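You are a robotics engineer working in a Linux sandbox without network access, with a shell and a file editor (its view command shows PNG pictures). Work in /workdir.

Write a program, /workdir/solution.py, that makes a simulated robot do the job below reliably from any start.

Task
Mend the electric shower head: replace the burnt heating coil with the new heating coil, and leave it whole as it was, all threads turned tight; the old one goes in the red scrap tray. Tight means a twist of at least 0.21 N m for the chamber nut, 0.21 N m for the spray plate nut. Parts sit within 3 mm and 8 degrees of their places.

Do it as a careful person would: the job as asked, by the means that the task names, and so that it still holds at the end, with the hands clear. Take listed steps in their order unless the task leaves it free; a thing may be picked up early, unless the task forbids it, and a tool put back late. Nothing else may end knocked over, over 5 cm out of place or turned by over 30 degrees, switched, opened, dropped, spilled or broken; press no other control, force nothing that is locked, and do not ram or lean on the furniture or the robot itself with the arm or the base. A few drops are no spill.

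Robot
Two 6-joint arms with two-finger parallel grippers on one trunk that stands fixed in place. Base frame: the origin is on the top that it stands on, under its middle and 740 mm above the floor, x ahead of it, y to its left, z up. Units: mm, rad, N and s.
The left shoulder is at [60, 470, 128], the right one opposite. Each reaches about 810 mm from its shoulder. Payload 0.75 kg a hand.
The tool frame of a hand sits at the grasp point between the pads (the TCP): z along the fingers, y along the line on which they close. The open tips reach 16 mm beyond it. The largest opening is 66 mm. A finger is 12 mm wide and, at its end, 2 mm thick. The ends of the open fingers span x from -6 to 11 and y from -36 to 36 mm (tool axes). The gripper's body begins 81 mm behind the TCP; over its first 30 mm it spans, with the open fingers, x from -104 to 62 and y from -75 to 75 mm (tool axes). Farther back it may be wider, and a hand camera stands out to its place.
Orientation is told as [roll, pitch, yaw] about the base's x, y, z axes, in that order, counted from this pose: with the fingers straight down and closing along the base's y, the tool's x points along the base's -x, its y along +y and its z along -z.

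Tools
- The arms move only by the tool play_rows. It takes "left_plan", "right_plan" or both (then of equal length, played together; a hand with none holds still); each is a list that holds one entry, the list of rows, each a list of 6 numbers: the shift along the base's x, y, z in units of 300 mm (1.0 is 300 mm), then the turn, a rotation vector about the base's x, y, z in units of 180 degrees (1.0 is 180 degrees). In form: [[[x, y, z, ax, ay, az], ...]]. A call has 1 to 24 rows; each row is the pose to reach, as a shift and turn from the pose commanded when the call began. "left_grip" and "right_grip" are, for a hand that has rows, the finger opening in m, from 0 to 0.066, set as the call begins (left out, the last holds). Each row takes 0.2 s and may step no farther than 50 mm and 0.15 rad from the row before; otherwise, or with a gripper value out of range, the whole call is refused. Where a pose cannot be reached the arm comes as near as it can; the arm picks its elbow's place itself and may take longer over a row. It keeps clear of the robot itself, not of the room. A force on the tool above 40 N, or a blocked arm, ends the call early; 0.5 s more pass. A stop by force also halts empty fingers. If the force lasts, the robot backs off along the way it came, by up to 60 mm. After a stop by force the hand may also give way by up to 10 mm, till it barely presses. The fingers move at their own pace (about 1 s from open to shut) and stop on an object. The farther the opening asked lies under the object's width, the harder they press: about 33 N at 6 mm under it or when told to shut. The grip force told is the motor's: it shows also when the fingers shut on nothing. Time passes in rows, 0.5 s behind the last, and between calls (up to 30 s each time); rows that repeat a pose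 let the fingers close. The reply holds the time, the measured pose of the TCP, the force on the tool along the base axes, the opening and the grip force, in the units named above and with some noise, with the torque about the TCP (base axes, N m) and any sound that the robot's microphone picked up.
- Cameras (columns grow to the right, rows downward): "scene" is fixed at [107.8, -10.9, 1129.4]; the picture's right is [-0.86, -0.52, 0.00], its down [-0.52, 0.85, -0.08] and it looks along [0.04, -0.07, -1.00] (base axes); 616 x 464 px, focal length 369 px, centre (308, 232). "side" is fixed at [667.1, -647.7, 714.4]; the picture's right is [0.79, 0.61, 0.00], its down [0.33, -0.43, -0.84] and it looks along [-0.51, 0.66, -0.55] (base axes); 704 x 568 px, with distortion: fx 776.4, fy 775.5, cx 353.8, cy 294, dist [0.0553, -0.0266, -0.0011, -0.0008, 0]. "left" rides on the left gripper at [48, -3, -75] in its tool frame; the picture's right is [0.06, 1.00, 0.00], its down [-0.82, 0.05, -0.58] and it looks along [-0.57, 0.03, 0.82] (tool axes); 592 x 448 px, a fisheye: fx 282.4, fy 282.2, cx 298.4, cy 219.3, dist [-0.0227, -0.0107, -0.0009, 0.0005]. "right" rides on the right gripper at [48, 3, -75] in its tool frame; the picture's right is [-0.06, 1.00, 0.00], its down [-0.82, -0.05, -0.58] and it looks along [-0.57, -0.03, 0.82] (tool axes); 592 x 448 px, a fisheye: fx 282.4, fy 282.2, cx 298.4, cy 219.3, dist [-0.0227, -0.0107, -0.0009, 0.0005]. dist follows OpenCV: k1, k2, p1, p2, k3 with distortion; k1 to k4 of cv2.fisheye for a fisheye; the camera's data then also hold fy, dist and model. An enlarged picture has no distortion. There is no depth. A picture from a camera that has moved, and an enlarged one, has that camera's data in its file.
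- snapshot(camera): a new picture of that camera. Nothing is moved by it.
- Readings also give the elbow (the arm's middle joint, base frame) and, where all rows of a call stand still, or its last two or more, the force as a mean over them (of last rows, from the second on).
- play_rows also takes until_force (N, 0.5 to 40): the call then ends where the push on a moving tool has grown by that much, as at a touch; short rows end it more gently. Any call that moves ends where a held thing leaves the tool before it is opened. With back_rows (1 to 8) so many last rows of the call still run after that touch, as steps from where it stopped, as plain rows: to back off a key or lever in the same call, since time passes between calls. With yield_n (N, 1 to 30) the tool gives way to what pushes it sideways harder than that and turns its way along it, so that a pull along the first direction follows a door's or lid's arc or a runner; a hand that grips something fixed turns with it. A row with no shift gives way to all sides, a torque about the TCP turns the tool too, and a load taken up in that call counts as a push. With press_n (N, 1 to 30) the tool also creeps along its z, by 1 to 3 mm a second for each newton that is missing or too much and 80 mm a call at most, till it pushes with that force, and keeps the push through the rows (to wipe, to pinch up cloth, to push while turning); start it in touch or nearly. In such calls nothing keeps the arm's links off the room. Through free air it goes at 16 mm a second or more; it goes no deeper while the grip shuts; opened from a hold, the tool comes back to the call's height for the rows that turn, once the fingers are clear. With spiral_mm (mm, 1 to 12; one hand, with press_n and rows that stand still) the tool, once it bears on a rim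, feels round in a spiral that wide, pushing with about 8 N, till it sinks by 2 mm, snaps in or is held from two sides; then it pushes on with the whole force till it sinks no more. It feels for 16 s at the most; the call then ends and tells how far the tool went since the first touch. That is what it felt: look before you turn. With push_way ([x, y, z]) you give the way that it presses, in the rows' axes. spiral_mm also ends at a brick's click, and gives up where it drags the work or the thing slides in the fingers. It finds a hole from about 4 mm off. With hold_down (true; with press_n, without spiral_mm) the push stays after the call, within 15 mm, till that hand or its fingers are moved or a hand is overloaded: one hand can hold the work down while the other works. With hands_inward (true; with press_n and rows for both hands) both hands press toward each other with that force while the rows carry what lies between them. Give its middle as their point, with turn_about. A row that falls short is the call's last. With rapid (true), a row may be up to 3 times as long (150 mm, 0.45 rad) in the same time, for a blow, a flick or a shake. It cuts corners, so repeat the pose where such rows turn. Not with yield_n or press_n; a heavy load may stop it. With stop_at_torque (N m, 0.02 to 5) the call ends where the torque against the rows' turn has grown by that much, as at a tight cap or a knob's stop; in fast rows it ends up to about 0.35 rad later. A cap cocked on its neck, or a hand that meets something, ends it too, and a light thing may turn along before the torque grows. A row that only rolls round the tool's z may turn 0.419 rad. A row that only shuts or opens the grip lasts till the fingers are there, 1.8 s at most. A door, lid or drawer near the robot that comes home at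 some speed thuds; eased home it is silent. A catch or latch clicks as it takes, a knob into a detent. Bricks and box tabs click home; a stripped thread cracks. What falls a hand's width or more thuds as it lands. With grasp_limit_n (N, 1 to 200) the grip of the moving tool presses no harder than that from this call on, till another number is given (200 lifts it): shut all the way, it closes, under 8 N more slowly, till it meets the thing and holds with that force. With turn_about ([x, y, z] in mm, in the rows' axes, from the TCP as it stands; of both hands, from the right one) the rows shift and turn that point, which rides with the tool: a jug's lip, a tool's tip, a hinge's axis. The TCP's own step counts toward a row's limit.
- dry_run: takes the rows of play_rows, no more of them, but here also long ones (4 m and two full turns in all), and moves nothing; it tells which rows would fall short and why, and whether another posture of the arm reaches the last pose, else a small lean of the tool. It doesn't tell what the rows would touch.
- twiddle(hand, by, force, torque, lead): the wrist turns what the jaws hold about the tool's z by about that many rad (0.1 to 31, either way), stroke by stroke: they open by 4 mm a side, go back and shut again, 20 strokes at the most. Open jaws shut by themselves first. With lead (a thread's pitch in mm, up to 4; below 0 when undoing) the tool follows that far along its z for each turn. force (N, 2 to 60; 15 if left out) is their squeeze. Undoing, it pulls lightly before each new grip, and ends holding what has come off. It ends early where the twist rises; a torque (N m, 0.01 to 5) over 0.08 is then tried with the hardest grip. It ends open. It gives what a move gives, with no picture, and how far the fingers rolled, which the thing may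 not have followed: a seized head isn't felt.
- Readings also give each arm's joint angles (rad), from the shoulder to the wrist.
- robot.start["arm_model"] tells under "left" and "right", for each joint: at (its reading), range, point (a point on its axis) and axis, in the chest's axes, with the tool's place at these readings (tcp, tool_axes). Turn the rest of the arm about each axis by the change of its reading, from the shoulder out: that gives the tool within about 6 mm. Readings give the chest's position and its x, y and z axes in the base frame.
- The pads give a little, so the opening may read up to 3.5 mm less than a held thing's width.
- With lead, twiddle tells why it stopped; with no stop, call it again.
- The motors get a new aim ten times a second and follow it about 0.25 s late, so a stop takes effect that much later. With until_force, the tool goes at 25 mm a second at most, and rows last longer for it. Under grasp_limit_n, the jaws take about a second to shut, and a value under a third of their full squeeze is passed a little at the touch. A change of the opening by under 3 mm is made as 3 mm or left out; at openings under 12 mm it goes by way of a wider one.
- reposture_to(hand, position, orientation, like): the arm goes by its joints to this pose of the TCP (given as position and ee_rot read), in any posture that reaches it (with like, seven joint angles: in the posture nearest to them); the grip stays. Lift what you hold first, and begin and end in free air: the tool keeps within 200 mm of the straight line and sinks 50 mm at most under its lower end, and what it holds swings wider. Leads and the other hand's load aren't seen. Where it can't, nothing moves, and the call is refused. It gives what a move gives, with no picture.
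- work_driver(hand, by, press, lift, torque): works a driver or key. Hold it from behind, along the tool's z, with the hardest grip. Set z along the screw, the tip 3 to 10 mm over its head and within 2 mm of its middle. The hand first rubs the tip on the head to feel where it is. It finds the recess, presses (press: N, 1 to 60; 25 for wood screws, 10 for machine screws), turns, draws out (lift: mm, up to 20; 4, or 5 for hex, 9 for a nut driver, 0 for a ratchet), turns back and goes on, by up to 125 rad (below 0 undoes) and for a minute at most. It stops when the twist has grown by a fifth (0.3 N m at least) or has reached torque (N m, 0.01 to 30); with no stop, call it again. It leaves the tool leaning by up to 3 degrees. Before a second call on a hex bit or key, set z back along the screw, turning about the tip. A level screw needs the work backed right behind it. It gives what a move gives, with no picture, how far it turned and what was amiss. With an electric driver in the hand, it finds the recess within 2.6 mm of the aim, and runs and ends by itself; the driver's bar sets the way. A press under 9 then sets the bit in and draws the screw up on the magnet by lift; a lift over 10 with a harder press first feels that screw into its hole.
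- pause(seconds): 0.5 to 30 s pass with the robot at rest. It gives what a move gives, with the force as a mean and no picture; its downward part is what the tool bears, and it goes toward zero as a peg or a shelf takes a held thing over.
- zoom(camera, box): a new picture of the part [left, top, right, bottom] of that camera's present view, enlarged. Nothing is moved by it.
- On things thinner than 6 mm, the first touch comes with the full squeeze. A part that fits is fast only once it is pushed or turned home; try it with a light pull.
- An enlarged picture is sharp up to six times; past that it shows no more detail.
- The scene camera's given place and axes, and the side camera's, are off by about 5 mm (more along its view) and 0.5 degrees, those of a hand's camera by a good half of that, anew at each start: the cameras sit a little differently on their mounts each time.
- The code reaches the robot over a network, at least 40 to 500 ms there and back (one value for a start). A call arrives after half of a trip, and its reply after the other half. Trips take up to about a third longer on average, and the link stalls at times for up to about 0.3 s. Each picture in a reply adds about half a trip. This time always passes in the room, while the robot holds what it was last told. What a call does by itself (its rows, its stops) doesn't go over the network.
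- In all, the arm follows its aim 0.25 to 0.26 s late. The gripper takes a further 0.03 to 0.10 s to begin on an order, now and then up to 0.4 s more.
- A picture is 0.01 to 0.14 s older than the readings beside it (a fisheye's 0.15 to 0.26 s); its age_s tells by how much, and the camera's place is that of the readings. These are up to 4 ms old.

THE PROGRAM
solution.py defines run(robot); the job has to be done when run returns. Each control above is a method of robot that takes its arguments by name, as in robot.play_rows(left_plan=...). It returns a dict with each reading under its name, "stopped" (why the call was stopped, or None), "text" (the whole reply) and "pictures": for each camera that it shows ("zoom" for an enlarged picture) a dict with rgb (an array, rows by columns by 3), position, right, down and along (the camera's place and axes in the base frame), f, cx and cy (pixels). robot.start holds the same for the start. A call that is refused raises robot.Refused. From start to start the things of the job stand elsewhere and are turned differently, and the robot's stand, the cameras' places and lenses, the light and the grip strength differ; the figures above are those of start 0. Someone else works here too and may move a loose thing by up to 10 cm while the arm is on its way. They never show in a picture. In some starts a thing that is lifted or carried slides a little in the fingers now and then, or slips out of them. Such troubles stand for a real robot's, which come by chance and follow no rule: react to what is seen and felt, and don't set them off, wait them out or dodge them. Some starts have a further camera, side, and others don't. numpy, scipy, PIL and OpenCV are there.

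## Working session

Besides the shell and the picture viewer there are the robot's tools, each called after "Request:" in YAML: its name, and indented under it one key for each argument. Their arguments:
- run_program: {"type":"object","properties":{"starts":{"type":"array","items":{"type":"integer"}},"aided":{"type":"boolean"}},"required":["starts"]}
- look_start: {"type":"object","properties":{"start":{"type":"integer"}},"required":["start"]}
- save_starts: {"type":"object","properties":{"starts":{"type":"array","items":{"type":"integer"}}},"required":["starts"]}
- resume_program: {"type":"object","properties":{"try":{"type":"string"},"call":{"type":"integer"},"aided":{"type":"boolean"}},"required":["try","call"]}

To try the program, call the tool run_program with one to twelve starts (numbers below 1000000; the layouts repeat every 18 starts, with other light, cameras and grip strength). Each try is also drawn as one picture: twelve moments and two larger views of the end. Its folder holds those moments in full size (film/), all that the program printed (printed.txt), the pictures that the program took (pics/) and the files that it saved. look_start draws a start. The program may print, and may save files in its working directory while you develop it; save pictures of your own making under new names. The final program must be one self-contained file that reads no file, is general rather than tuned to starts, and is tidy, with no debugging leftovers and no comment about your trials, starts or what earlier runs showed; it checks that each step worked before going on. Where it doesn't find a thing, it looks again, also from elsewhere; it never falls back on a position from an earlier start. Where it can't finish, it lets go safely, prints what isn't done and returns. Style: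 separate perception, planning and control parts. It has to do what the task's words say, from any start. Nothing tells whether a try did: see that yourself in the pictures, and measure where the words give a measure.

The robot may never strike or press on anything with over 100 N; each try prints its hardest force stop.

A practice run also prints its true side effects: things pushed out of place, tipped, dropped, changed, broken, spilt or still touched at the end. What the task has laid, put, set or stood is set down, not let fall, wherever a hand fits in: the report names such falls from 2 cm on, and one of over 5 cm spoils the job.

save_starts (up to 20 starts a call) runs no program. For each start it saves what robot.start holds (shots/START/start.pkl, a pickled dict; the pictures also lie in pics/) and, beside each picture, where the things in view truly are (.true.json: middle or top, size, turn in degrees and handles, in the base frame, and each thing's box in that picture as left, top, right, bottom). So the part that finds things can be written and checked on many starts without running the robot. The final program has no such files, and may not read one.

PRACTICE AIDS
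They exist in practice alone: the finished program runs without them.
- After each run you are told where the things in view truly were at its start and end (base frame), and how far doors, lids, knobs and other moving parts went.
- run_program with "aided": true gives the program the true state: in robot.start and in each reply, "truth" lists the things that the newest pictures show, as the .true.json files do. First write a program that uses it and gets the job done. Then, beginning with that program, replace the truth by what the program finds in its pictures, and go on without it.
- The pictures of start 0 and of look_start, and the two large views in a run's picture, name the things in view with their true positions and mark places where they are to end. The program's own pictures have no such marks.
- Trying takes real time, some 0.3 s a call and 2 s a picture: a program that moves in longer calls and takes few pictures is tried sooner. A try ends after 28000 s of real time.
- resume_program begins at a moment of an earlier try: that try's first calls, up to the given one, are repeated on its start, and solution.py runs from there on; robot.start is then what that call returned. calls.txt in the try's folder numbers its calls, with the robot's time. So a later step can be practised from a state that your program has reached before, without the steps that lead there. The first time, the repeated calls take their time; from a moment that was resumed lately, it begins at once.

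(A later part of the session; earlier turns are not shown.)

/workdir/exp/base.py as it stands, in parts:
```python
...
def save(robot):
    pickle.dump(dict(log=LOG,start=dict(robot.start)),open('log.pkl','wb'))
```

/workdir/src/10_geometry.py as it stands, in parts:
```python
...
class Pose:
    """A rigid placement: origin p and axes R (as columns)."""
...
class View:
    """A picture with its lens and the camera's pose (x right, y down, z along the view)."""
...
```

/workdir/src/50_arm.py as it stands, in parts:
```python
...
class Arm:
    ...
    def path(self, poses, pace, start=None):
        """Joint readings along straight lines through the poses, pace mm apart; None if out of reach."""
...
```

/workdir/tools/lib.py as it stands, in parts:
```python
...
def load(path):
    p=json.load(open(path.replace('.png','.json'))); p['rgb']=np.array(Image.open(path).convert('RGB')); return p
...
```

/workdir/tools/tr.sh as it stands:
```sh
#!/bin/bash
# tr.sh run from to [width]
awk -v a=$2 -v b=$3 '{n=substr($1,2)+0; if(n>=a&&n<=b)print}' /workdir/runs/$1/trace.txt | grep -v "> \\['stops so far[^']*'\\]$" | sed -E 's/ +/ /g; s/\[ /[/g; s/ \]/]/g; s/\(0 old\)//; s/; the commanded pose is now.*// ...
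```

```bash
cd /workdir; for s in 0 1 3 5; do echo "=== $s"; ls runs/024_start$s | tr '\n' ' '; echo; n=$(ls runs/024_start$s/state_*_coil.pkl | sed -E 's/.*state_0*([0-9]+)_.*/\1/'); tools/tr.sh 024_start$s $n $((n+60)) 260 | grep -v "play_rows> \['stops so far"; done
```

```text
=== 0
calls.txt film film.png log.pkl pics printed.txt solution.py state_0100_held.pkl state_0184_off.pkl state_0204_off.pkl state_0223_off.pkl state_0293_off.pkl state_0311_off.pkl state_0314_coil.pkl state_0373_bare.pkl state_0423_new.pkl state_0446_on.pkl state_0559_on.pkl state_0587_on.pkl state_0615_on.pkl trace.txt views.pkl 
[314 514s] == stash coil
[324 538s] reach [195.2 -15.7 117.] [-0.0 0.0 -0.3] [-0.0 0.0 -0.3] True True 1
[327 541s] stud held [196.5 -15.4 116.0] w 5.2 F [0.5 0.5 4.0] T [-0.2 0.1 0.0] q6 -0.016 lean 82.1 [1.2 0.2 2.3 0.0 -0.9 -0.0] body [197. -10.2] 105 tilt 0 z 0 
[331 549s] reach [197. -10. 62.] [0.8 0.2 -0.8] [0.8 0.2 -0.8] True True 1
[333 551s] coil held [197.3 -10.8 61.4] w 30.5 F [-1.2 6.1 4.1] T [0.1 0.3 -0.0] q6 0.017 lean 30.1 [-1.2 0.2 1.8 -0.0 0.4 0.0] body [197. -10.2] 105 tilt 0 z 0 
[335 554s] pull 4 True True W [195.5 -16. 115.8] [-2.6 -10.9 15.9] P [197.4 -10.8 61.4] [-1.5 5.8 -2.9] body [197. -10.2] 105 tilt 0 z 0  ([197, -10, 45], 15, 0, [25, 65], 0)
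[337 557s] pull 7 True True W [195.6 -15.8 115.8] [-1.9 -10. 21.8] P [197.8 -10.7 61.5] [-0.1 4.4 -4.5] body [197. -10.2] 105 tilt 0 z 0  ([198, -10, 45], 15, 0, [25, 65], 0)
[339 559s] pull 10 True True W [196.4 -16.0 114.9] [-1.6 -4. 26.2] P [198.1 -10.9 61.5] [-1.6 9.5 -11.6] body [198.3 -10.1] 106 tilt 0 z 0  ([198, -11, 45], 15, 0, [25, 65], 0)
[340 560s] <play_rows> ['heard: pop']
[341 562s] pull 13 True True W [197.0 -16.4 111.3] [-0.4 -2.8 28.6] P [199.3 -13.3 64.6] [-3.4 15.5 -9.1] body [198. -12.2] 105 tilt 0 z 0  ([199, -13, 48], 15, 0, [28, 68], 0)
[343 564s] pull 16 True True W [197.1 -17.4 108.5] [1. -0.9 32.3] P [199.8 -16.2 69.2] [-2.2 9.8 -11.2] body [200. -14.2] 105 tilt 0 z 0  ([199, -16, 53], 15, 0, [33, 73], 0)
[345 566s] pull 19 True True W [198.4 -19.3 103.8] [-0.7 -1.5 38.5] P [200.5 -19. 73.] [-3.8 13.2 -14.2] body [200.6 -17.3] 104 tilt 1 z 0  ([200, -18, 56], 14, 1, [36, 77], 0)
[349 578s] relaxed [193.6 -15.6 73.5] [198.0 -17.7 109.4] body [194.4 -12.5] 117 tilt 0 z 0  ([195, -12, 61], 12, 1, [41, 82], 0)
[350 580s] <play_rows> stopped in row 7 (left hand): the held thing left the tool
[354 592s] out [191.1 -52.7 183.0] w 0 F [-1.9 9. -2.7] T [-0.2 -0.0 0.0] q6 0.059 lean 30.6 body [188. -50.] 90 tilt 0 z 0  ([188, -50, 46], 84, 0, [26, 66], 0)
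[358 602s] tray [21.4 265.8 41.9] w 0 F [0.7 -0.2 4.5] T [0.2 0. 0.0] q6 -0.012 lean 24.9 [-1.7 -0.5 2.8 -0.0 0.4 -0.0]
[361 607s] ([188, -50, 46], 84, 0, [26, 66], 0)
[373 627s] == stash bare
=== 1
calls.txt film film.png log.pkl pics printed.txt solution.py state_0097_held.pkl state_0180_off.pkl state_0198_off.pkl state_0219_off.pkl state_0296_off.pkl state_0315_off.pkl state_0318_coil.pkl state_0382_bare.pkl trace.txt views.pkl 
[318 522s] == stash coil
[330 550s] reach [159.7 15.8 117.] [-2.6 0.0 -2.9] [-0.2 -0.3 -0.2] True True 3
[333 553s] stud held [159.0 14.2 117.1] w 5.1 F [-1.6 3.3 0.8] T [0.1 0.1 0.0] q6 -0.060 lean 81.0 [-1.3 0.2 2.4 -0.0 -0.8 -0.0] body [161.8 9.5] -102 tilt 0 z 0 
[338 563s] reach [161. 10. 62.] [-2.4 -3.1 -4.2] [-0.7 0.4 -0.4] True True 2
[340 565s] coil held [161.4 9.7 61.1] w 30.4 F [-1.8 -6.3 0.4] T [0.1 -0.1 -0.0] q6 0.013 lean 29.3 [1.3 0.2 1.8 0.0 0.4 0.0] body [161.8 9.5] -102 tilt 0 z 0 
[342 568s] pull 4 True True W [159.4 14.5 116.5] [-0.3 -5.7 10.8] P [161.3 9.8 61.1] [0. -0.4 -5.5] body [161.8 9.5] -102 tilt 0 z 0  ([161, 10, 45], 168, 0, [25, 65], 0)
[344 570s] pull 7 True True W [159.4 14.6 116.5] [-0.6 -3.7 16.4] P [161.4 9.9 61.1] [-1.6 -4.7 -10.] body [161.8 9.5] -102 tilt 0 z 0  ([161, 10, 45], 168, 0, [25, 65], 0)
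[346 573s] pull 10 True True W [159.4 14.6 116.4] [-1. 1. 24.1] P [161.5 10. 61.2] [-0.5 -6.6 -11.2] body [161.8 9.5] -102 tilt 0 z 0  ([161, 10, 45], 168, 0, [25, 65], 0)
[347 574s] <play_rows> ['heard: pop']
[348 575s] pull 13 True True W [159.5 15.3 113.1] [0.3 -3.5 26.1] P [162.1 11.8 64.3] [-2.7 -9.8 -8.4] body [161.4 10.6] -101 tilt 0 z 0  ([162, 12, 48], 168, 0, [28, 68], 0)
[350 578s] pull 16 True True W [160.4 18.0 107.9] [0.4 -0.1 30.4] P [163.1 14.6 69.0] [-0.9 -8.6 -10.8] body [162.4 13.6] -101 tilt 0 z 0  ([163, 14, 53], 168, 0, [33, 73], 0)
[352 580s] pull 19 True True W [161.5 20.9 101.0] [0.8 -1. 32.4] P [164.3 18.3 76.1] [-0.8 -8.6 -10.6] body [164. 16.7] -100 tilt 0 z 0  ([164, 18, 60], 167, 0, [40, 80], 0)
[358 594s] relaxed [163.2 16.8 79.3] [163.2 18.1 110.7] body [162.8 11.5] -102 tilt 0 z 0  ([163, 11, 60], 165, 3, [39, 81], 0)
[363 607s] out [164.8 15.8 180.4] w 30.8 F [0.1 1.7 -5.2] T [0.2 -0.0 -0.0] q6 0.001 lean 29.1 body [165.4 27.9] -86 tilt 0 z 0  ([163, 14, 158], 178, 11, [135, 182], 0)
[367 616s] tray [215.7 -241.6 46.2] w 30.2 F [-3.4 -4.4 17.5] T [-0.5 0.0 -0.0] q6 0.011 lean 25.5 [0.9 -0.3 2.6 0.0 0.3 0.0]
[370 621s] ([213, -246, 24], 158, 0, [4, 44], 0)
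=== 3
calls.txt film film.png log.pkl pics printed.txt solution.py state_0100_held.pkl state_0183_off.pkl state_0206_off.pkl state_0224_off.pkl state_0298_off.pkl state_0319_off.pkl state_0322_coil.pkl state_0382_bare.pkl state_0458_new.pkl state_0483_on.pkl state_0564_on.pkl state_0588_on.pkl state_0613_on.pkl state_0739_on.pkl trace.txt views.pkl 
[322 544s] == stash coil
[332 568s] reach [158.7 14.8 117.] [-0.3 1.3 0.0] [-0.3 1.3 0.0] True True 1
[335 571s] stud held [158.5 15.3 115.8] w 5.2 F [0.8 -2.3 1.8] T [0.0 0.0 -0.0] q6 -0.045 lean 82.0 [-1.3 0.2 2.4 0.0 -0.9 -0.0] body [160.2 8.4] -103 tilt 0 z 0 
[340 581s] reach [160. 9. 62.] [-0.5 -1.5 -1.9] [0.2 -0.2 -1.1] True True 2
[342 583s] coil held [159.9 8.8 60.7] w 30.7 F [-0.9 -4.3 0.9] T [0.2 -0.0 -0.0] q6 0.019 lean 30.5 [1.3 0.2 1.8 0.0 0.4 0.0] body [160.2 9.4] -103 tilt 0 z 0 
[344 586s] pull 4 True True W [158.3 15.9 115.6] [-1.5 6.7 15.1] P [159.7 8.8 60.7] [-0.2 0. -6.7] body [160.2 8.4] -103 tilt 0 z 0  ([160, 9, 45], 167, 0, [25, 65], 0)
[346 589s] pull 7 True True W [158.4 15.9 115.6] [-1.7 4.3 19.5] P [159.7 8.8 60.7] [-0.1 -1.3 -13.2] body [160.2 8.4] -103 tilt 0 z 0  ([160, 9, 45], 167, 0, [25, 65], 0)
[348 591s] pull 10 True True W [158.3 15.8 113.4] [-0.6 4.1 23.3] P [159.3 8.7 60.7] [0. 0.5 -15.8] body [160.2 8.4] -103 tilt 0 z 0  ([160, 9, 45], 167, 0, [25, 65], 0)
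[350 594s] <play_rows> ['heard: pop']
[350 594s] pull 13 True True W [158.2 16.2 111.8] [-0.2 -0.7 27.5] P [160.1 11.1 66.4] [-2. -7.2 -8.8] body [160.2 9.4] -103 tilt 0 z 0  ([160, 10, 51], 169, 0, [30, 71], 0)
[352 596s] pull 16 True True W [158.4 17.7 107.4] [-0.4 2.9 33.6] P [160.3 12.3 69.2] [-2.8 -10.7 -9.7] body [161.2 10.4] -103 tilt 0 z 0  ([161, 12, 53], 169, 0, [33, 73], 0)
[354 599s] pull 19 True True W [159.5 20.5 96.9] [1.1 -0.6 30.3] P [161.4 15.5 74.3] [-2.1 -10.3 -11.2] body [161.8 14.5] -102 tilt 0 z 0  ([162, 15, 59], 169, 0, [39, 79], 0)
[358 609s] relaxed [161.1 14.1 79.8] [162.6 18.6 108.] body [161.2 9.4] -103 tilt 0 z 0  ([161, 9, 63], 170, 3, [42, 84], 0)
[363 623s] out [162.0 9.1 182.6] w 30 F [-0.2 0.7 -5.2] T [0.1 -0.1 0.] q6 0.011 lean 29.2 body [163. 16.9] -95 tilt 0 z 0  ([161, 5, 162], -173, 5, [140, 185], 0)
[367 633s] tray [236.0 -243.6 44.1] w 30 F [-0.0 -0.5 10.8] T [-0.2 0.3 -0.0] q6 0.029 lean 25.8 [0.8 -0.2 2.5 0.0 0.3 0.0]
[370 638s] ([229, -250, 24], 162, 0, [4, 44], 0)
[382 658s] == stash bare
=== 5
calls.txt film film.png log.pkl pics printed.txt solution.py state_0099_held.pkl state_0179_off.pkl state_0199_off.pkl state_0222_off.pkl state_0294_off.pkl state_0312_off.pkl state_0315_coil.pkl trace.txt views.pkl 
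[315 530s] == stash coil
[325 555s] reach [156.7 15.8 117.] [-0.3 -0.6 1.2] [-0.3 -0.6 1.2] True True 1
[328 558s] stud held [156.0 15.6 117.9] w 5.2 F [0.3 -2.3 3.4] T [0.2 0.0 -0.0] q6 0.036 lean 82.1 [-1.3 0.2 2.4 0.0 -0.9 0.0] body [158.2 10.4] -103 tilt 0 z 0 
[332 566s] reach [158. 10. 62.] [0.1 0.5 0.1] [0.1 0.5 0.1] True True 1
[334 568s] coil held [158.1 12.2 61.9] w 30.2 F [-2.2 -8.8 0.6] T [0.3 -0.1 0.0] q6 0.017 lean 30.2 [1.3 0.2 1.8 0. 0.5 0.0] body [158.2 10.4] -103 tilt 0 z 0 
[336 571s] pull 4 True True W [155.9 15.4 118.0] [-1. 4.5 14.1] P [158.0 12.3 61.9] [-0.9 -5.1 -7.1] body [158.2 10.4] -103 tilt 0 z 0  ([158, 10, 45], 167, 0, [25, 65], 0)
[338 574s] pull 7 True True W [155.9 15.3 118.1] [-0.6 -0.3 21.7] P [157.9 12.3 61.8] [-1.5 -5.1 -9.2] body [158.2 10.4] -103 tilt 0 z 0  ([158, 10, 45], 168, 0, [25, 65], 0)
[340 576s] pull 10 True True W [156.0 15.4 117.8] [-0.5 1.7 24.4] P [157.8 12.4 61.8] [-1.9 -8.8 -12.8] body [158.2 10.4] -103 tilt 0 z 0  ([158, 10, 45], 167, 0, [25, 65], 0)
[342 579s] <play_rows> ['heard: pop']
[342 579s] pull 13 True True W [155.9 15.8 115.0] [0.3 0.6 29.7] P [158.7 14.7 65.0] [-2.2 -13.5 -10.5] body [158.8 11.5] -102 tilt 0 z 0  ([159, 12, 48], 167, 0, [28, 68], 0)
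[344 581s] pull 16 True True W [156.7 17.4 110.6] [1.1 -0.2 32.5] P [159.2 18.3 70.8] [-1.1 -9.7 -10.7] body [159.4 14.6] -101 tilt 0 z 0  ([159, 15, 54], 167, 0, [34, 74], 0)
[346 584s] pull 19 True True W [157.4 19.4 105.3] [1.2 -0.1 34.6] P [159.2 18.6 72.0] [-2.2 -9.1 -12.5] body [159.4 14.6] -101 tilt 0 z 0  ([160, 15, 55], 167, 1, [35, 75], 0)
[350 594s] relaxed [156.3 15.6 75.4] [158.3 18.2 111.0] body [156.1 9.9] -108 tilt 0 z 0  ([155, 9, 61], 170, 1, [40, 81], 0)
[351 596s] <play_rows> stopped in row 4 (left hand): the force on the tool passed its limit at 40 N
[352 600s] <play_rows> stopped in row 16 (left hand): the force on the tool passed its limit at 41 N
[353 602s] <play_rows> stopped in row 11 (right hand): the force on the tool passed its limit at 40 N
[354 602s] out [138.2 44.3 136.9] w 2 F [0.7 -1.4 -1.1] T [1.0 -0.0 0.1] q6 0.093 lean 32.9 body [136.7 34.1] -74 tilt 1 z 13  ([136, 34, 62], -156, 1, [41, 82], 0)
[355 604s] <play_rows> REFUSED row 1 steps farther than a row can; nothing moved
[355 604s] ^^
```

```bash
cd /workdir; for s in 0 1 3 5; do echo "== $s"; ls -l --time-style=+%H:%M:%S runs/024_start$s | awk '{print $6,$7}' | tr '\n' ';'; echo; tail -1 runs/024_start$s/calls.txt | cut -c1-150; ls runs/024_start$s/pics | wc -l; done; ls -l --time-style=+%H:%M:%S solution.py; cat runs/024_start3/printed.txt | head -30
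```

```text
== 0
 ;00:00:00 calls.txt;21:00:16 film;00:00:00 film.png;20:58:25 log.pkl;20:45:57 pics;20:58:25 printed.txt;19:36:21 solution.py;19:40:42 state_0100_held.pkl;19:53:50 state_0184_off.pkl;19:57:15 state_0204_off.pkl;19:59:54 state_0223_off.pkl;20:07:55 state_0293_off.pkl;20:09:52 state_0311_off.pkl;20:10:10 state_0314_coil.pkl;20:14:36 state_0373_bare.pkl;20:18:03 state_0423_new.pkl;20:21:09 state_0446_on.pkl;20:35:41 state_0559_on.pkl;20:39:18 state_0587_on.pkl;20:43:32 state_0615_on.pkl;20:58:25 trace.txt;20:58:25 views.pkl;
704 1198.5 s play_rows
160
== 1
 ;00:00:00 calls.txt;20:19:24 film;00:00:00 film.png;20:18:38 log.pkl;20:18:22 pics;20:18:38 printed.txt;19:36:19 solution.py;19:40:41 state_0097_held.pkl;19:54:01 state_0180_off.pkl;19:57:23 state_0198_off.pkl;20:00:23 state_0219_off.pkl;20:08:57 state_0296_off.pkl;20:10:49 state_0315_off.pkl;20:11:07 state_0318_coil.pkl;20:15:57 state_0382_bare.pkl;20:18:38 trace.txt;20:18:38 views.pkl;
427 716.5 s play_rows
118
== 3
 ;00:00:00 calls.txt;20:58:57 film;00:00:00 film.png;20:58:12 log.pkl;20:58:04 pics;19:36:22 printed.txt;19:36:22 solution.py;19:41:00 state_0100_held.pkl;19:54:31 state_0183_off.pkl;19:58:28 state_0206_off.pkl;20:01:17 state_0224_off.pkl;20:09:43 state_0298_off.pkl;20:12:03 state_0319_off.pkl;20:12:17 state_0322_coil.pkl;20:17:09 state_0382_bare.pkl;20:21:57 state_0458_new.pkl;20:24:25 state_0483_on.pkl;20:32:38 state_0564_on.pkl;20:34:49 state_0588_on.pkl;20:38:31 state_0613_on.pkl;20:56:23 state_0739_on.pkl;20:58:12 trace.txt;20:58:12 views.pkl;
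764 1351.9 s play_rows
164
== 5
 ;00:00:00 calls.txt;20:14:53 film;00:00:00 film.png;20:13:55 log.pkl;20:13:48 pics;20:13:55 printed.txt;19:36:21 solution.py;19:40:56 state_0099_held.pkl;19:53:37 state_0179_off.pkl;19:57:10 state_0199_off.pkl;20:00:16 state_0222_off.pkl;20:08:30 state_0294_off.pkl;20:10:19 state_0312_off.pkl;20:10:34 state_0315_coil.pkl;20:13:55 trace.txt;20:13:55 views.pkl;
355 604.2 s play_rows
104
-rw-r--r-- 1 agent agent 43946 19:35:31 solution.py
```

```bash
cd /workdir; tools/tr.sh 024_start3 1 130 200 | grep -v "play_rows> \['stops so far" | cut -c1-170; tools/tr.sh 024_start3 380 764 250 | grep -v "play_rows> \['stops so far" | cut -c1-200
```

```text
[9 13s] 81 [46.4 145.1 108.1] [44. 149.9 105.] 0.0 [0.7 0.0 0.1 -1.4 0.5 0.0] [0.2 0.4 -0.7] [0.0 0. -0.0] [0.6 0.4 1.0]
[13 18s] 83 [47. 150.3 105.1] [43.9 149.9 105.] 0.0 [0.5 0.1 0.1 -1.6 0.3 0.2] [0.2 0.5 -0.6] [-0.0 0.1 -0.0] [1.4 1.5 0.9]
[17 22s] 83 [44.5 149.3 105.1] [43.9 149.9 105.] 0.0 [0.4 0.0 0.0 -1.5 0.4 2.2] [0.2 0.5 -0.9] [-0.0 0.0 -0.0] [1.1 1.1 1.4]
[21 27s] 80 [43.8 149.3 104.7] [43.9 149.9 105.] 0.0 [0.5 0.1 0.0 -1.6 0.3 2.1] [0.2 1.2 -2.1] [-0. 0.1 -0.0] [0.9 1.2 -0.3]
[24 30s] 84 [44. 150.2 105.2] [43.9 149.9 105.] 0.0 [0.5 0.2 -0.1 -1.6 0.5 2.1] [0.2 1.4 -3.5] [0.0 0.2 -0.0] [0.8 1.2 -0.9]
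[27 32s] 80 [44.1 150.1 104.4] [43.9 149.9 105.] 0.0 [0.7 0.0 0.0 -1.8 0.4 2.2] [0.2 0.4 -3.0] [-0.1 0.2 -0.0] [0.8 0.9 -0.7]
[30 35s] 82 [44.2 149.8 105.2] [43.9 149.9 105.] 0.1 [0.7 0.1 0.0 -1.9 0.3 2.3] [0.3 0.9 -2.4] [-0.1 0.1 -0.0] [0.9 0.8 -0.8]
[36 46s] reach [43.9 149.9 135.5] [0.1 -1.4 -0.6] [0.4 0.6 -0.3] True True 2
[41 58s] carried [158.5 9.3 143.3] w 28.9 F [-2.0 10.6 -9.3] T [-0.1 -0.1 -0.0] q6 -1.058 lean 0.7 body [157.4 9.6] -101 tilt 1 z 8 
[47 66s] set body [160.8 9.5] -102 tilt 0 z 0 
[57 81s] 81 [162.9 -1.2 107.3] [161.0 10. 105.] 0.0 [1.4 0.1 0.0 -1.7 -2.2 0.0] [-0.3 0.0 -0.6] [0.0 -0.0 -0.0] [0.0 0.5 0.9]
[61 85s] 83 [160.3 11.1 104.9] [161.0 9.9 105.] 0.0 [1.4 0.1 0.0 -1.9 -2.0 -0.0] [-0.2 0.4 -0.5] [-0.0 -0.1 -0.0] [0.0 0.9 0.7]
[65 90s] 83 [161.0 10.1 104.8] [161.0 9.9 105.] 0.0 [1.4 0.1 0.1 -1.9 -2.0 1.] [-0.2 0.7 -1.0] [-0.1 -0.1 -0.0] [0.1 0.6 0.2]
[69 94s] 80 [161.7 8.9 105.3] [161.0 9.9 105.] 0.1 [1.4 0.1 -0.2 -1.9 -1.7 -0.8] [-0.2 0.6 -1.1] [-0.2 -0.2 0.0] [0.2 0.6 1.6]
[72 97s] 84 [161.1 9.7 105.2] [161.0 9.8 105.] 0.1 [1.4 0.1 -0.3 -2.0 -1.5 -0.6] [-0.1 0.8 -2.1] [-0.1 -0.1 0.0] [0.0 0.8 1.2]
[75 100s] 80 [161. 10.0 105.0] [161.0 9.8 105.] 0.1 [1.4 0.2 -0.4 -2.0 -1.5 -0.6] [-0.2 0.6 -2.5] [-0.2 -0.2 0.0] [0.1 0.7 1.0]
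[78 103s] 79 [160.8 9.5 105.] [161.0 9.8 105.] 0.1 [1.5 0.0 -0.3 -2.2 -1.5 -0.6] [-0.1 1.0 -3.2] [-0.3 -0.0 0.0] [-0.1 0.3 0.9]
[94 130s] swung True [1.3 -0.2 2.6 0.0 -0.2 -0.0] [1.3 -0.2 2.6 0.0 -0.3 0.0]
[97 135s] reach [140.8 -84.4 36.] [0.6 0.8 0.1] [0.6 0.8 0.1] True True 1
[100 137s] pipe held [141.7 -84.0 34.9] w 26.3 F [1.8 2.9 3.4] T [-0.2 0.1 0.0] q6 0.022 lean 59.8 [1.3 0.1 2.6 0.0 -0.6 0.0] body [160.8 9.5] -102 tilt 0 z 0 
[100 137s] == stash held
[109 154s] reach [161. 9. 135.5] [-0.0 1.1 3.3] [-0.0 0.4 -1.0] True True 5
[122 166s] breakaway 25/0.17/168 22/0.10/168 24/0.14/168 21/0.11/168 22/0.09/168 20/0.09/168 15/0.08/168 6/0.05/168 11/0.01/168 13/0.08/168 16/0.04/168 28.5
[123 169s] stroke True [160.9 9.6 134.3] [161.2 9.7 134.8] w 28.1 F [0. -3. 2.2] T [0.0 -0.1 -0.0] q6 2.783 lean 0.1 117 body [160.8 9.5] -102 tilt 0 z 0 
[129 182s] stroke True [160.6 10.2 135.6] [161.0 9.9 136.4] w 27.8 F [-0.1 2.1 5.7] T [0.2 0.1 -0.0] q6 2.789 lean 0.4 118 body [160.2 8.4] -103 tilt 0 z 0 
[382 658s] == stash bare
[392 675s] reach [74. -270. 56.] [-0.7 -0.3 2.2] [0.4 0.4 -1.1] True False 7
[396 681s] picked new heating coil 32.9 [0.6 3.9 45.3]
[402 692s] peck (2.5, 0) True [2.7 0.3 131.4] [2.7 0.4 128.5] ([170, 15, 148], -82, 1, [128, 168], 0) body [163. 16.9] -95 tilt 0 z 0 
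[408 702s] peck (1.7, 0) True [1.3 -0.2 131.] [1.9 0.6 128.2] ([169, 15, 148], -82, 1, [128, 169], 0) body [163. 16.9] -95 tilt 0 z 0 
[412 709s] peck (0, 0) True [0.1 -0.3 129.6] [0.7 1.0 128.0] ([168, 15, 148], -82, 1, [128, 169], 0) body [163. 16.9] -95 tilt 0 z 0 
[418 719s] peck (1, 0) False [0.4 -0.1 131.3] [0.8 0.9 127.7] ([168, 15, 148], -82, 2, [127, 169], 0) body [163. 16.9] -95 tilt 0 z 0 
[424 729s] peck (-0.5, 0.87) False [-1.0 0.7 130.9] [-1.2 1.5 120.4] ([166, 16, 141], -81, 2, [120, 162], 0) body [163. 16.9] -95 tilt 0 z 0 
[425 732s] at step [-2.1 0.2 89.3] ([165, 15, 110], -82, 1, [90, 130], 0)
[430 740s] peck (0, 0) False [-0.6 0.4 87.1] [-1.2 0.5 78.4] ([165, 16, 99], -81, 4, [78, 121], 0) body [164. 16.9] -95 tilt 0 z -1 
[431 744s] down True [-2.3 1.7 30.8] [164.6 17.8 76.2] w 32.2 F [-1.3 1.9 3.7] T [-0.1 0.1 0.] q6 0.022 lean 0.8 ([165, 18, 53], -74, 1, [32, 73], 0) body [164.8 17.8] -97 tilt 0 z 0 
[437 754s] reach [164.8 17.8 84.] [0.3 0.8 2.5] [0.1 0.1 0.5] True True 2
[438 755s] push 6 True [164.5 15.7 81.1] w 20.7 F [1.1 0. 2.] T [-0.0 0. -0.0] q6 0.010 lean 0.2 ([164, 18, 46], -72, 0, [26, 66], 0)
[439 756s] push 10 True [164.6 15.1 79.9] w 20.7 F [1. 1.5 10.6] T [0.0 -0.1 0.0] q6 0.010 lean 0.4 ([164, 18, 46], -72, 0, [26, 66], 0)
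[440 757s] push 14 True [164.4 14.6 79.6] w 20.7 F [0. -2.4 15.4] T [0.2 0. 0.0] q6 0.010 lean 0.5 ([164, 18, 46], -72, 1, [25, 66], 0)
[441 759s] <play_rows> ['heard: snap']
[441 759s] push 18 True [164.5 15.4 79.1] w 20.7 F [2.3 6. 25.] T [-0.1 0.0 0.0] q6 0.006 lean 0.4 ([164, 18, 45], -72, 0, [25, 65], 0)
[442 760s] push 22 True [164.6 15.3 79.1] w 20.7 F [-1.1 -4.4 28.8] T [0.1 -0.1 0.0] q6 0.007 lean 0.4 ([164, 18, 45], -72, 0, [25, 65], 0)
[443 761s] <play_rows> stopped in row 3 (right hand): the force on the tool passed its limit at 41 N
[443 761s] push 26 False [164.4 15.5 79.2] w 20.7 F [1.2 4.7 2.6] T [-0.2 -0.0 0.0] q6 0.007 lean 0.3 ([164, 18, 45], -72, 0, [25, 65], 0)
[451 778s] swung True [1.2 -0.1 2.5 -0.5 -0.3 -0.4] [1.2 -0.1 2.5 -0.5 -0.3 -0.4]
[455 784s] reach [153.1 -77.4 36.] [-3.7 -0.0 1.2] [0.1 -0.0 0.] True True 2
[458 787s] pipe held [154.4 -77.7 35.] w 26.3 F [-1.5 -6.6 0.2] T [0.3 0.0 0.2] q6 -0.132 lean 59.0 [1.2 0.1 2.5 -0.2 -0.5 -0.1] body [164.4 17.9] -96 tilt 0 z 0 
[458 787s] == stash new
[466 802s] reach [105. 135. 52.5] [-0.7 1.5 0.4] [0.1 0.5 -0.5] True True 5
[470 807s] picked heating chamber 48.1 [-2.0 0.6 51.1]
[478 820s] peck (2.5, 0) True [2.7 0.2 132.3] [1.9 2.7 120.4] ([165, 21, 146], 168, 0, [120, 171], 0) body [164.8 18.8] -97 tilt 0 z 0 
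[480 827s] down True [0.4 -0.3 23.9] [163.8 21.1 75.0] w 48.1 F [1.1 -3.8 4.0] T [0.1 0. 0.0] q6 -0.038 lean 1.0 ([164, 19, 49], 169, 2, [23, 75], 0) body [164.4 18.9] -96 tilt 0 z 0 
[483 832s] on ([164, 18, 47], 169, 0, [22, 72], 0) body [164.4 18.9] -96 tilt 0 z 0 
[483 832s] == stash on
[491 847s] reach [250. 109. 18.5] [-0.2 2.2 -1.1] [0.1 -0.1 0.2] True True 4
[495 852s] picked chamber nut 29.6 [-0.2 0.1 19.2]
[506 870s] peck (2.5, 0) False [3.4 0.1 130.5] [1.4 -0.1 121.9] ([166, 17, 128], 47, 1, [121, 134], 0) body [164.8 18.8] -97 tilt 0 z 0 
[507 872s] at step [0.0 0.1 92.9] ([164, 18, 98], 48, 1, [92, 104], 0)
[509 876s] peck (0, 0) True [-0.1 0.2 86.5] [-0.1 0.2 77.4] ([164, 19, 83], 48, 0, [77, 89], 0) body [164.8 18.8] -97 tilt 0 z 0 
[510 877s] down True [-0.0 0.4 77.2] [164.8 18.9 96.5] w 29.6 F [0.4 -1.1 12.9] T [0.2 0.2 0.0] q6 2.767 lean 0.1 ([165, 19, 83], 48, 0, [77, 89], 0) body [164.8 18.8] -97 tilt 0 z 0 
[512 882s] stroke True [164.8 19.0 96.5] [165.0 19.2 95.5] w 29.6 F [-0.6 0.3 7.] T [0.0 0.1 -0.0] q6 -2.800 lean 0.2 ([165, 19, 82], 89, 0, [77, 88], 0) body [164.8 18.8] -97 tilt 0 z 0 
[519 897s] stroke True [164.9 19.2 90.1] [164.6 19.4 88.9] w 29.6 F [2.2 -7.6 5.5] T [0.1 0.3 0.0] q6 -2.791 lean 0.4 ([165, 19, 82], 128, 0, [76, 87], 0) body [164.8 18.8] -97 tilt 0 z 0 
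[526 911s] stroke True [164.8 18.4 91.9] [165.4 18.6 91.4] w 30 F [-0.2 2.4 -0.1] T [0.1 0.1 0.0] q6 -2.793 lean 0.1 ([165, 19, 81], 167, 0, [75, 87], 0) body [164.8 18.8] -97 tilt 0 z 0 
[533 925s] stroke True [165.3 19.3 91.2] [163.5 20.0 91.2] w 30.3 F [0.7 -4. 0.6] T [0.0 0.0 0.0] q6 -2.793 lean 0.3 ([163, 20, 81], -156, 0, [75, 86], 0) body [162.4 19.9] -96 tilt 0 z 0 
[538 938s] stroke True [163.3 19.2 92.9] [163.4 19.4 92.6] w 30.3 F [0.9 -3.2 0.4] T [0.1 0.1 0.0] q6 -2.796 lean 0.0 ([162, 20, 80], -117, 0, [74, 85], 0) body [162.4 19.9] -96 tilt 0 z 0 
[543 951s] stroke True [163.0 19.8 93.0] [163.8 19.6 92.9] w 31.1 F [0.2 -0.2 0.1] T [-0.0 0.1 0.0] q6 -2.793 lean 0.1 ([163, 20, 79], -78, 0, [73, 85], 0) body [163.4 19.9] -96 tilt 0 z 0 
[548 961s] <play_rows> stopped in row 12 (left hand): the torque grew by the amount asked
[548 961s] stroke False [163.7 20.1 92.2] [165.6 21.2 92.6] w 29.6 F [0.7 3.2 0.9] T [0.0 0.0 -0.0] q6 -1.187 lean 0.4 ([164, 20, 78], 72, 0, [72, 84], 0) body [163.8 19.8] -97 tilt 0 z 0 
[560 976s] tight -34/-23/-0.08/70/173 -83/-24/-0.06/67/173 -126/-31/-0.12/65/173 -167/-40/-0.17/63/173 -203/-54/-0.28/61/173 -245/-62/-0.37/58/173 ([164, 20, 78], 58, 0, [72, 84], 0) body [163.8 19.8]
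[564 982s] ([164, 20, 78], 58, 0, [72, 84], 0) body [163.8 19.8] -97 tilt 0 z 0 
[564 982s] == stash on
[572 996s] reach [214. 193. 61.5] [1.0 0.5 0.0] [0.5 -0.1 -0.9] True True 4
[576 1002s] picked spreader bowl 26.6 [0.5 0.1 60.6]
[584 1016s] peck (2.5, 0) True [2.9 -0.0 131.1] [2.6 0.1 121.8] ([165, 21, 149], 171, 0, [121, 176], 0) body [163.8 19.8] -97 tilt 0 z 0 
[585 1020s] down True [0.8 -1.3 48.6] [164.6 18.6 109.3] w 26.6 F [0.7 -2.1 2.7] T [0.1 0.0 0.0] q6 -0.039 lean 0.7 ([164, 20, 75], 171, 1, [46, 104], 0) body [163.8 19.8] -97 tilt 0 z 0 
[588 1024s] on ([164, 19, 74], 171, 0, [46, 101], 0) body [163.8 19.8] -97 tilt 0 z 0 
[588 1024s] == stash on
[596 1040s] reach [96. 252. 33.5] [0.4 -0.7 -0.8] [-0.3 0.0 0.1] True True 4
[600 1045s] picked spray plate 38.5 [-1.3 0.6 33.9]
[609 1061s] peck (2.5, 0) False [2.3 -2.7 131.7] [3.1 0.7 120.6] ([165, 21, 133], 168, 1, [120, 147], 0) body [163.8 19.8] -97 tilt 0 z 0 
[610 1064s] down True [0.8 -1.3 90.0] [163.6 19.8 123.9] w 38.1 F [0.5 -1.3 9.7] T [0.2 0.0 -0.0] q6 -0.032 lean 0.3 ([163, 19, 103], 168, 0, [90, 116], 0) body [163.8 19.8] -97 tilt 0 z 0 
[613 1068s] on ([163, 19, 103], 168, 0, [90, 116], 0) body [163.8 19.8] -97 tilt 0 z 0 
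[613 1068s] == stash on
[624 1089s] reach [217. 309. 18.5] [0.4 -1.4 0.3] [-0.8 -0.0 -0.3] True False 7
[628 1094s] picked spray plate nut 27.4 [-1.2 0.5 18.6]
[639 1113s] peck (2.5, 0) False [2.5 1.0 133.5] [2.1 -0.1 128.8] ([166, 18, 135], 11, 1, [128, 142], 0) body [163.8 19.8] -97 tilt 0 z 0 
[645 1123s] peck (1.7, 0) False [1.7 0.1 134.7] [1.5 -0.2 128.5] ([165, 18, 135], 11, 1, [128, 142], 0) body [163.8 19.8] -97 tilt 0 z 0 
[651 1134s] peck (0, 0) False [-0.5 0.0 135.0] [-0.2 1.4 125.3] ([164, 19, 132], 11, 1, [124, 139], 0) body [163.8 19.8] -97 tilt 0 z 0 
[657 1144s] peck (1, 0) False [0.9 1. 132.] [0.9 -0.5 128.7] ([165, 17, 135], 11, 1, [128, 142], 0) body [163.8 19.8] -97 tilt 0 z 0 
[663 1154s] peck (-0.5, 0.87) False [-0.7 0.8 134.6] [-0.3 0.5 127.3] ([163, 19, 134], 11, 1, [126, 141], 0) body [163.8 19.8] -97 tilt 0 z 0 
[669 1165s] peck (-0.5, -0.87) False [-0.6 -0.6 134.1] [-0.3 0.7 127.3] ([164, 19, 133], 11, 1, [126, 141], 0) body [163.8 19.8] -97 tilt 0 z 0 
[675 1175s] peck (1, 1.7) False [0.1 2.7 132.1] [0.4 1.8 124.6] ([164, 20, 131], 11, 0, [124, 138], 0) body [163.8 19.8] -97 tilt 0 z 0 
[676 1177s] down True [0.4 1.2 122.6] [164.6 19.7 141.3] w 27.4 F [0.6 0.8 8.5] T [0.2 0.3 0.0] q6 2.757 lean 0.2 ([164, 19, 129], 11, 0, [122, 136], 0) body [163.8 18.8] -97 tilt 0 z 0 
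[678 1182s] stroke True [164.7 19.8 141.3] [164.3 19.8 140.3] w 27.4 F [-0.9 4.3 -0.1] T [-0.4 -0.1 0.] q6 -2.789 lean 0.2 ([164, 19, 128], 53, 0, [121, 135], 0) body [163.8 18.8] -97 tilt 0 z 0 
[686 1199s] stroke True [164.7 17.7 139.3] [164.4 18.0 138.5] w 27.8 F [-0.7 7. 0.] T [-0.3 0.0 0.0] q6 -2.787 lean 0.4 ([163, 19, 128], 94, 1, [120, 135], 0) body [163.8 18.8] -97 tilt 1 z -1 
[693 1214s] stroke True [164.5 18.7 137.3] [163.4 19.0 136.4] w 28.1 F [0.2 2. 1.2] T [-0.3 0.0 0.0] q6 -2.786 lean 0.3 ([163, 19, 127], 132, 0, [119, 134], 0) body [162.8 18.8] -97 tilt 0 z 0 
[700 1230s] stroke True [163.8 18.2 139.0] [162.7 18.8 138.4] w 28.1 F [0.6 1.9 -1.1] T [-0.3 0.0 0.0] q6 -2.785 lean 0.4 ([161, 20, 126], 170, 1, [119, 133], 0) body [162.4 19.9] -96 tilt 1 z 0 
[707 1245s] stroke True [163.3 17.9 138.2] [163.0 16.9 137.8] w 28.5 F [-0.5 4.5 1.1] T [-0.0 0.0 0.0] q6 -2.786 lean 0.4 ([161, 18, 125], -151, 1, [118, 133], 0) body [161.8 18.8] -97 tilt 1 z -1 
[714 1260s] stroke True [163.6 18.8 137.6] [162.2 19.5 137.1] w 28.9 F [-2. 5.5 -2.2] T [-0.4 0. 0.0] q6 -2.786 lean 0.4 ([161, 20, 124], -112, 0, [117, 131], 0) body [161.8 19.8] -97 tilt 0 z 0 
[721 1275s] <play_rows> stopped in row 14 (left hand): the torque grew by the amount asked
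[721 1275s] stroke False [162.5 18.7 139.9] [166.3 21.3 139.3] w 27.8 F [-0.1 1.9 2.1] T [0.1 0.1 -0.1] q6 -1.461 lean 0.4 ([162, 20, 123], 17, 0, [116, 130], 0) body [161.8 19.8] -97 tilt 0 z 0 
[735 1293s] tight -35/-49/-0.14/15/173 -80/-54/-0.17/13/173 -130/-54/-0.23/10/173 -177/-57/-0.27/8/173 -223/-61/-0.29/5/173 -273/-61/-0.32/3/173 -323/-61/-0.32/1/173 -366/-68/-0.36/-1/173 ([162, 21, 1
[739 1297s] ([162, 20, 123], -1, 0, [116, 130], 0) body [161.8 19.8] -97 tilt 0 z 0 
[739 1297s] == stash on
[751 1324s] reach [161.8 19.8 135.5] [2.3 -0.1 -0.6] [0.2 0.7 0.0] True True 2
[756 1336s] carried [41.8 148.3 142.6] w 28.5 F [-0.4 -9.4 -6.5] T [0.1 0.0 0.0] q6 0.978 lean 0.5 body [41.6 147.2] -13 tilt 1 z 5 
[762 1344s] set body [46.5 145.8] -12 tilt 0 z 0 
```

```bash
cd /workdir; ls runs/024_start3/pics | head -20; cat tools/lib.py tools/mont.py tools/shots.py; python3 -c "
import pickle
V=pickle.load(open('runs/024_start3/views.pkl','rb'))
print(len(V)); print([(n,v['tag'],v['side'][0],int(v['zoom'])) for n,v in V.items()])
"; ls runs/024_start3/pics/*.png | sed 's/.*\///' | tr '\n' ' '
```

```text
000_left.json
000_left.png
000_right.json
000_right.png
000_scene.json
000_scene.png
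000_side.json
000_side.png
006_scene.json
006_scene.png
011_left.json
011_left.png
015_left.json
015_left.png
020_left.json
020_left.png
025_left.json
025_left.png
029_left.json
029_left.png
import glob, json, pickle, numpy as np
from PIL import Image
np.set_printoptions(suppress=True, precision=2, linewidth=200)
for _f in sorted(glob.glob('/workdir/src/*.py')): exec(compile(open(_f).read(), _f, 'exec'))
def load(path):
    p=json.load(open(path.replace('.png','.json'))); p['rgb']=np.array(Image.open(path).convert('RGB')); return p
def told(r,side):
    roll,pitch,yaw=r[side+'_ee_rot']
    return Pose(r[side+'_position'],turn([0,0,yaw])@turn([0,pitch,0])@turn([roll,0,0])@FINGERS_DOWN)
import sys
from PIL import Image, ImageDraw
def mont(files,out,cols=3,scale=1.0):
    ims=[Image.open(f).convert('RGB') for f in files]
    if scale!=1: ims=[im.resize((int(im.width*scale),int(im.height*scale)),Image.LANCZOS) for im in ims]
    w=max(i.width for i in ims);h=max(i.height for i in ims)
    rows=(len(ims)+cols-1)//cols
    M=Image.new('RGB',(w*cols,h*rows))
    for j,im in enumerate(ims):
        ImageDraw.Draw(im).text((5,5),files[j].split('/')[-1],fill=(255,0,255))
        M.paste(im,((j%cols)*w,(j//cols)*h))
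    M.save(out)
if __name__=='__main__':
    mont(sys.argv[4:],sys.argv[1],int(sys.argv[2]),float(sys.argv[3]))
import json,os
exec(open('/workdir/tools/lib.py').read())
def truth(s):
    T={}
    for f in glob.glob(f'/workdir/shots/{s}/pics/*.true.json'):
        d=json.load(open(f))
        for t in (d if isinstance(d,list) else d.get('things',d.get('truth',[]))): T[t['name']]=t
    return T
def start(s): return pickle.load(open(f'/workdir/shots/{s}/start.pkl','rb'))
77
[(9, 'survey', 'l', 0), (13, 'survey', 'l', 0), (17, 'survey', 'l', 0), (21, 'survey', 'l', 0), (24, 'survey', 'l', 0), (27, 'survey', 'l', 0), (30, 'survey', 'l', 0), (32, 'pipe bearing', 'l', 0), (47, 'site', 'l', 0), (51, 'overview', 'l', 0), (57, 'survey', 'r', 0), (61, 'survey', 'r', 0), (65, 'survey', 'r', 0), (69, 'survey', 'r', 0), (72, 'survey', 'r', 0), (75, 'survey', 'r', 0), (78, 'survey', 'r', 0), (82, 'overview', 'r', 0), (85, 'new coil', 'r', 1), (87, 'new coil', 'r', 1), (89, 'new coil', 'r', 1), (96, 'pipe', 'r', 0), (100, 'pipe', 'r', 0), (103, 'nut spray plate nut', 'l', 1), (175, 'lifted spray plate nut', 'l', 0), (177, 'in hand spray plate nut', 'l', 1), (183, 'table spray plate nut', 'l', 1), (187, 'on head spray plate', 'l', 1), (197, 'lifted spray plate', 'l', 0), (199, 'in hand spray plate', 'l', 1), (206, 'table spray plate', 'l', 1), (210, 'on head spreader bowl', 'l', 1), (216, 'lifted spreader bowl', 'l', 0), (218, 'in hand spreader bowl', 'l', 1), (224, 'table spreader bowl', 'l', 1), (228, 'nut chamber nut', 'l', 1), (290, 'lifted chamber nut', 'l', 0), (292, 'in hand chamber nut', 'l', 1), (298, 'table chamber nut', 'l', 1), (302, 'on head heating chamber', 'l', 1), (311, 'lifted heating chamber', 'l', 0), (313, 'in hand heating chamber', 'l', 1), (319, 'table heating chamber',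 'l', 1), (326, 'coil', 'l', 1), (335, 'stud held', 'l', 0), (338, 'coil pre', 'r', 1), (363, 'in hand old', 'r', 0), (370, 'tray', 'r', 0), (376, 'bare', 'r', 1), (378, 'bare', 'r', 1), (385, 'table new heating coil', 'r', 1), (396, 'in hand new heating coil', 'r', 1), (400, 'over new heating coil', 'r', 0), (447, 'on head new heating coil', 'r', 1), (453, 'pipe', 'r', 0), (458, 'pipe', 'r', 0), (461, 'table heating chamber', 'l', 1), (470, 'in hand heating chamber', 'l', 1), (474, 'over heating chamber', 'l', 0), (483, 'on head heating chamber', 'l', 1), (487, 'table chamber nut', 'l', 1), (495, 'in hand chamber nut', 'l', 1), (501, 'over chamber nut', 'l', 0), (564, 'on head chamber nut', 'l', 1), (568, 'table spreader bowl', 'l', 1), (576, 'in hand spreader bowl', 'l', 1), (580, 'over spreader bowl', 'l', 0), (588, 'on head spreader bowl', 'l', 1), (592, 'table spray plate', 'l', 1), (600, 'in hand spray plate', 'l', 1), (604, 'over spray plate', 'l', 0), (613, 'on head spray plate', 'l', 1), (617, 'table spray plate nut', 'l', 1), (628, 'in hand spray plate nut', 'l', 1), (634, 'over spray plate nut', 'l', 0), (739, 'on head spray plate nut', 'l', 1), (762, 'site', 'l', 0)]
000_left.png 000_right.png 000_scene.png 000_side.png 006_scene.png 011_left.png 015_left.png 020_left.png 025_left.png 029_left.png 032_left.png 036_left.png 038_left.png 057_left.png 062_left.png 070_right.png 075_right.png 080_right.png 084_right.png 088_right.png 091_right.png 095_right.png 100_right.png 103_zoom.png 106_zoom.png 108_zoom.png 117_right.png 122_right.png 125_zoom.png 208_left.png 210_zoom.png 217_zoom.png 221_zoom.png 233_left.png 235_zoom.png 243_zoom.png 247_zoom.png 254_left.png 256_zoom.png 262_zoom.png 267_zoom.png 334_left.png 336_zoom.png 342_zoom.png 346_zoom.png 356_left.png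 358_zoom.png 365_zoom.png 372_zoom.png 382_left.png 385_zoom.png 411_right.png 419_right.png 425_zoom.png 427_zoom.png 434_zoom.png 446_zoom.png 450_right.png 499_zoom.png 505_right.png 511_right.png 514_zoom.png 523_zoom.png 527_left.png 537_zoom.png 541_zoom.png 549_zoom.png 555_left.png 621_zoom.png 625_zoom.png 633_zoom.png 637_left.png 646_zoom.png 650_zoom.png 658_zoom.png 662_left.png 671_zoom.png 676_zoom.png 687_zoom.png 693_left.png 801_zoom.png 825_left.png 
```

```bash
cd /workdir; cat > tools/data.py <<'EOF'
exec(open('/workdir/tools/lib.py').read())
import os
def views(run, tag=None):
    """calibrated views of a run"""
    V=pickle.load(open(f'/workdir/runs/{run}/views.pkl','rb'))
    files=[f for f in sorted(glob.glob(f'/workdir/runs/{run}/pics/*.png'),key=lambda f:int(os.path.basename(f).split('_')[0])) if not os.path.basename(f).startswith('000_') and 'scene' not in f and 'side' not in f]
    assert len(files)==len(V),(run,len(files),len(V))
    out=[]
    for f,(n,d) in zip(files,sorted(V.items())):
        if tag and not any(d['tag'].startswith(t) for t in ([tag] if isinstance(tag,str) else tag)): continue
        v=View(load(f)); v.pose=Pose(*d['pose']); v.tool=Pose(*d['tool']); v.opening=d['opening']; v.truth=d['truth']; v.tag=d['tag']; v.n=n; v.file=f; v.side=d['side']; v.zoom=d['zoom']; v.run=run
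        out.append(v)
    return out
RUNS=[os.path.basename(os.path.dirname(f)) for f in sorted(glob.glob('/workdir/runs/*/views.pkl'))]
def sheet(ims,out,cols=4,w=400,labels=None):
    rows=(len(ims)+cols-1)//cols; hs=[int(i.shape[0]*w/i.shape[1]) for i in ims]; h=min(max(hs),w)
    M=np.zeros((rows*h,cols*w,3),np.uint8)
    for j,im in enumerate(ims):
        s=min(w/im.shape[1],h/im.shape[0]); im=cv2.resize(im if im.ndim==3 else np.dstack([im]*3),None,fx=s,fy=s,interpolation=cv2.INTER_AREA)[:h,:w].copy()
        if labels: cv2.putText(im,labels[j],(4,14),0,0.45,(255,0,255),1,cv2.LINE_AA)
        M[(j//cols)*h:(j//cols)*h+im.shape[0],(j%cols)*w:(j%cols)*w+im.shape[1]]=im
    Image.fromarray(M).save(out)
EOF
python3 -c "
exec(open('tools/data.py').read())
print(RUNS)
for r in RUNS:
    try: print(r,len(views(r)))
    except Exception as e: print(e)
V=views('024_start3',['nut','on head','coil','bare'])
sheet([v.rgb for v in V],'v/a.png',4,400,[v.tag for v in V]); print([v.rgb.shape for v in V][:3])
V=views('024_start3',['table','in hand','new coil'])
sheet([v.rgb for v in V],'v/b.png',6,300,[v.tag for v in V])
"
```

```text
['023_start0', '023_start2', '023_start3', '023_start4', '023_start8', '024_start0', '024_start1', '024_start3', '024_start5']
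023_start0 35
023_start2 35
023_start3 35
023_start4 35
023_start8 35
024_start0 75
024_start1 54
024_start3 77
024_start5 47
[(592, 592, 3), (592, 592, 3), (592, 592, 3)]
```

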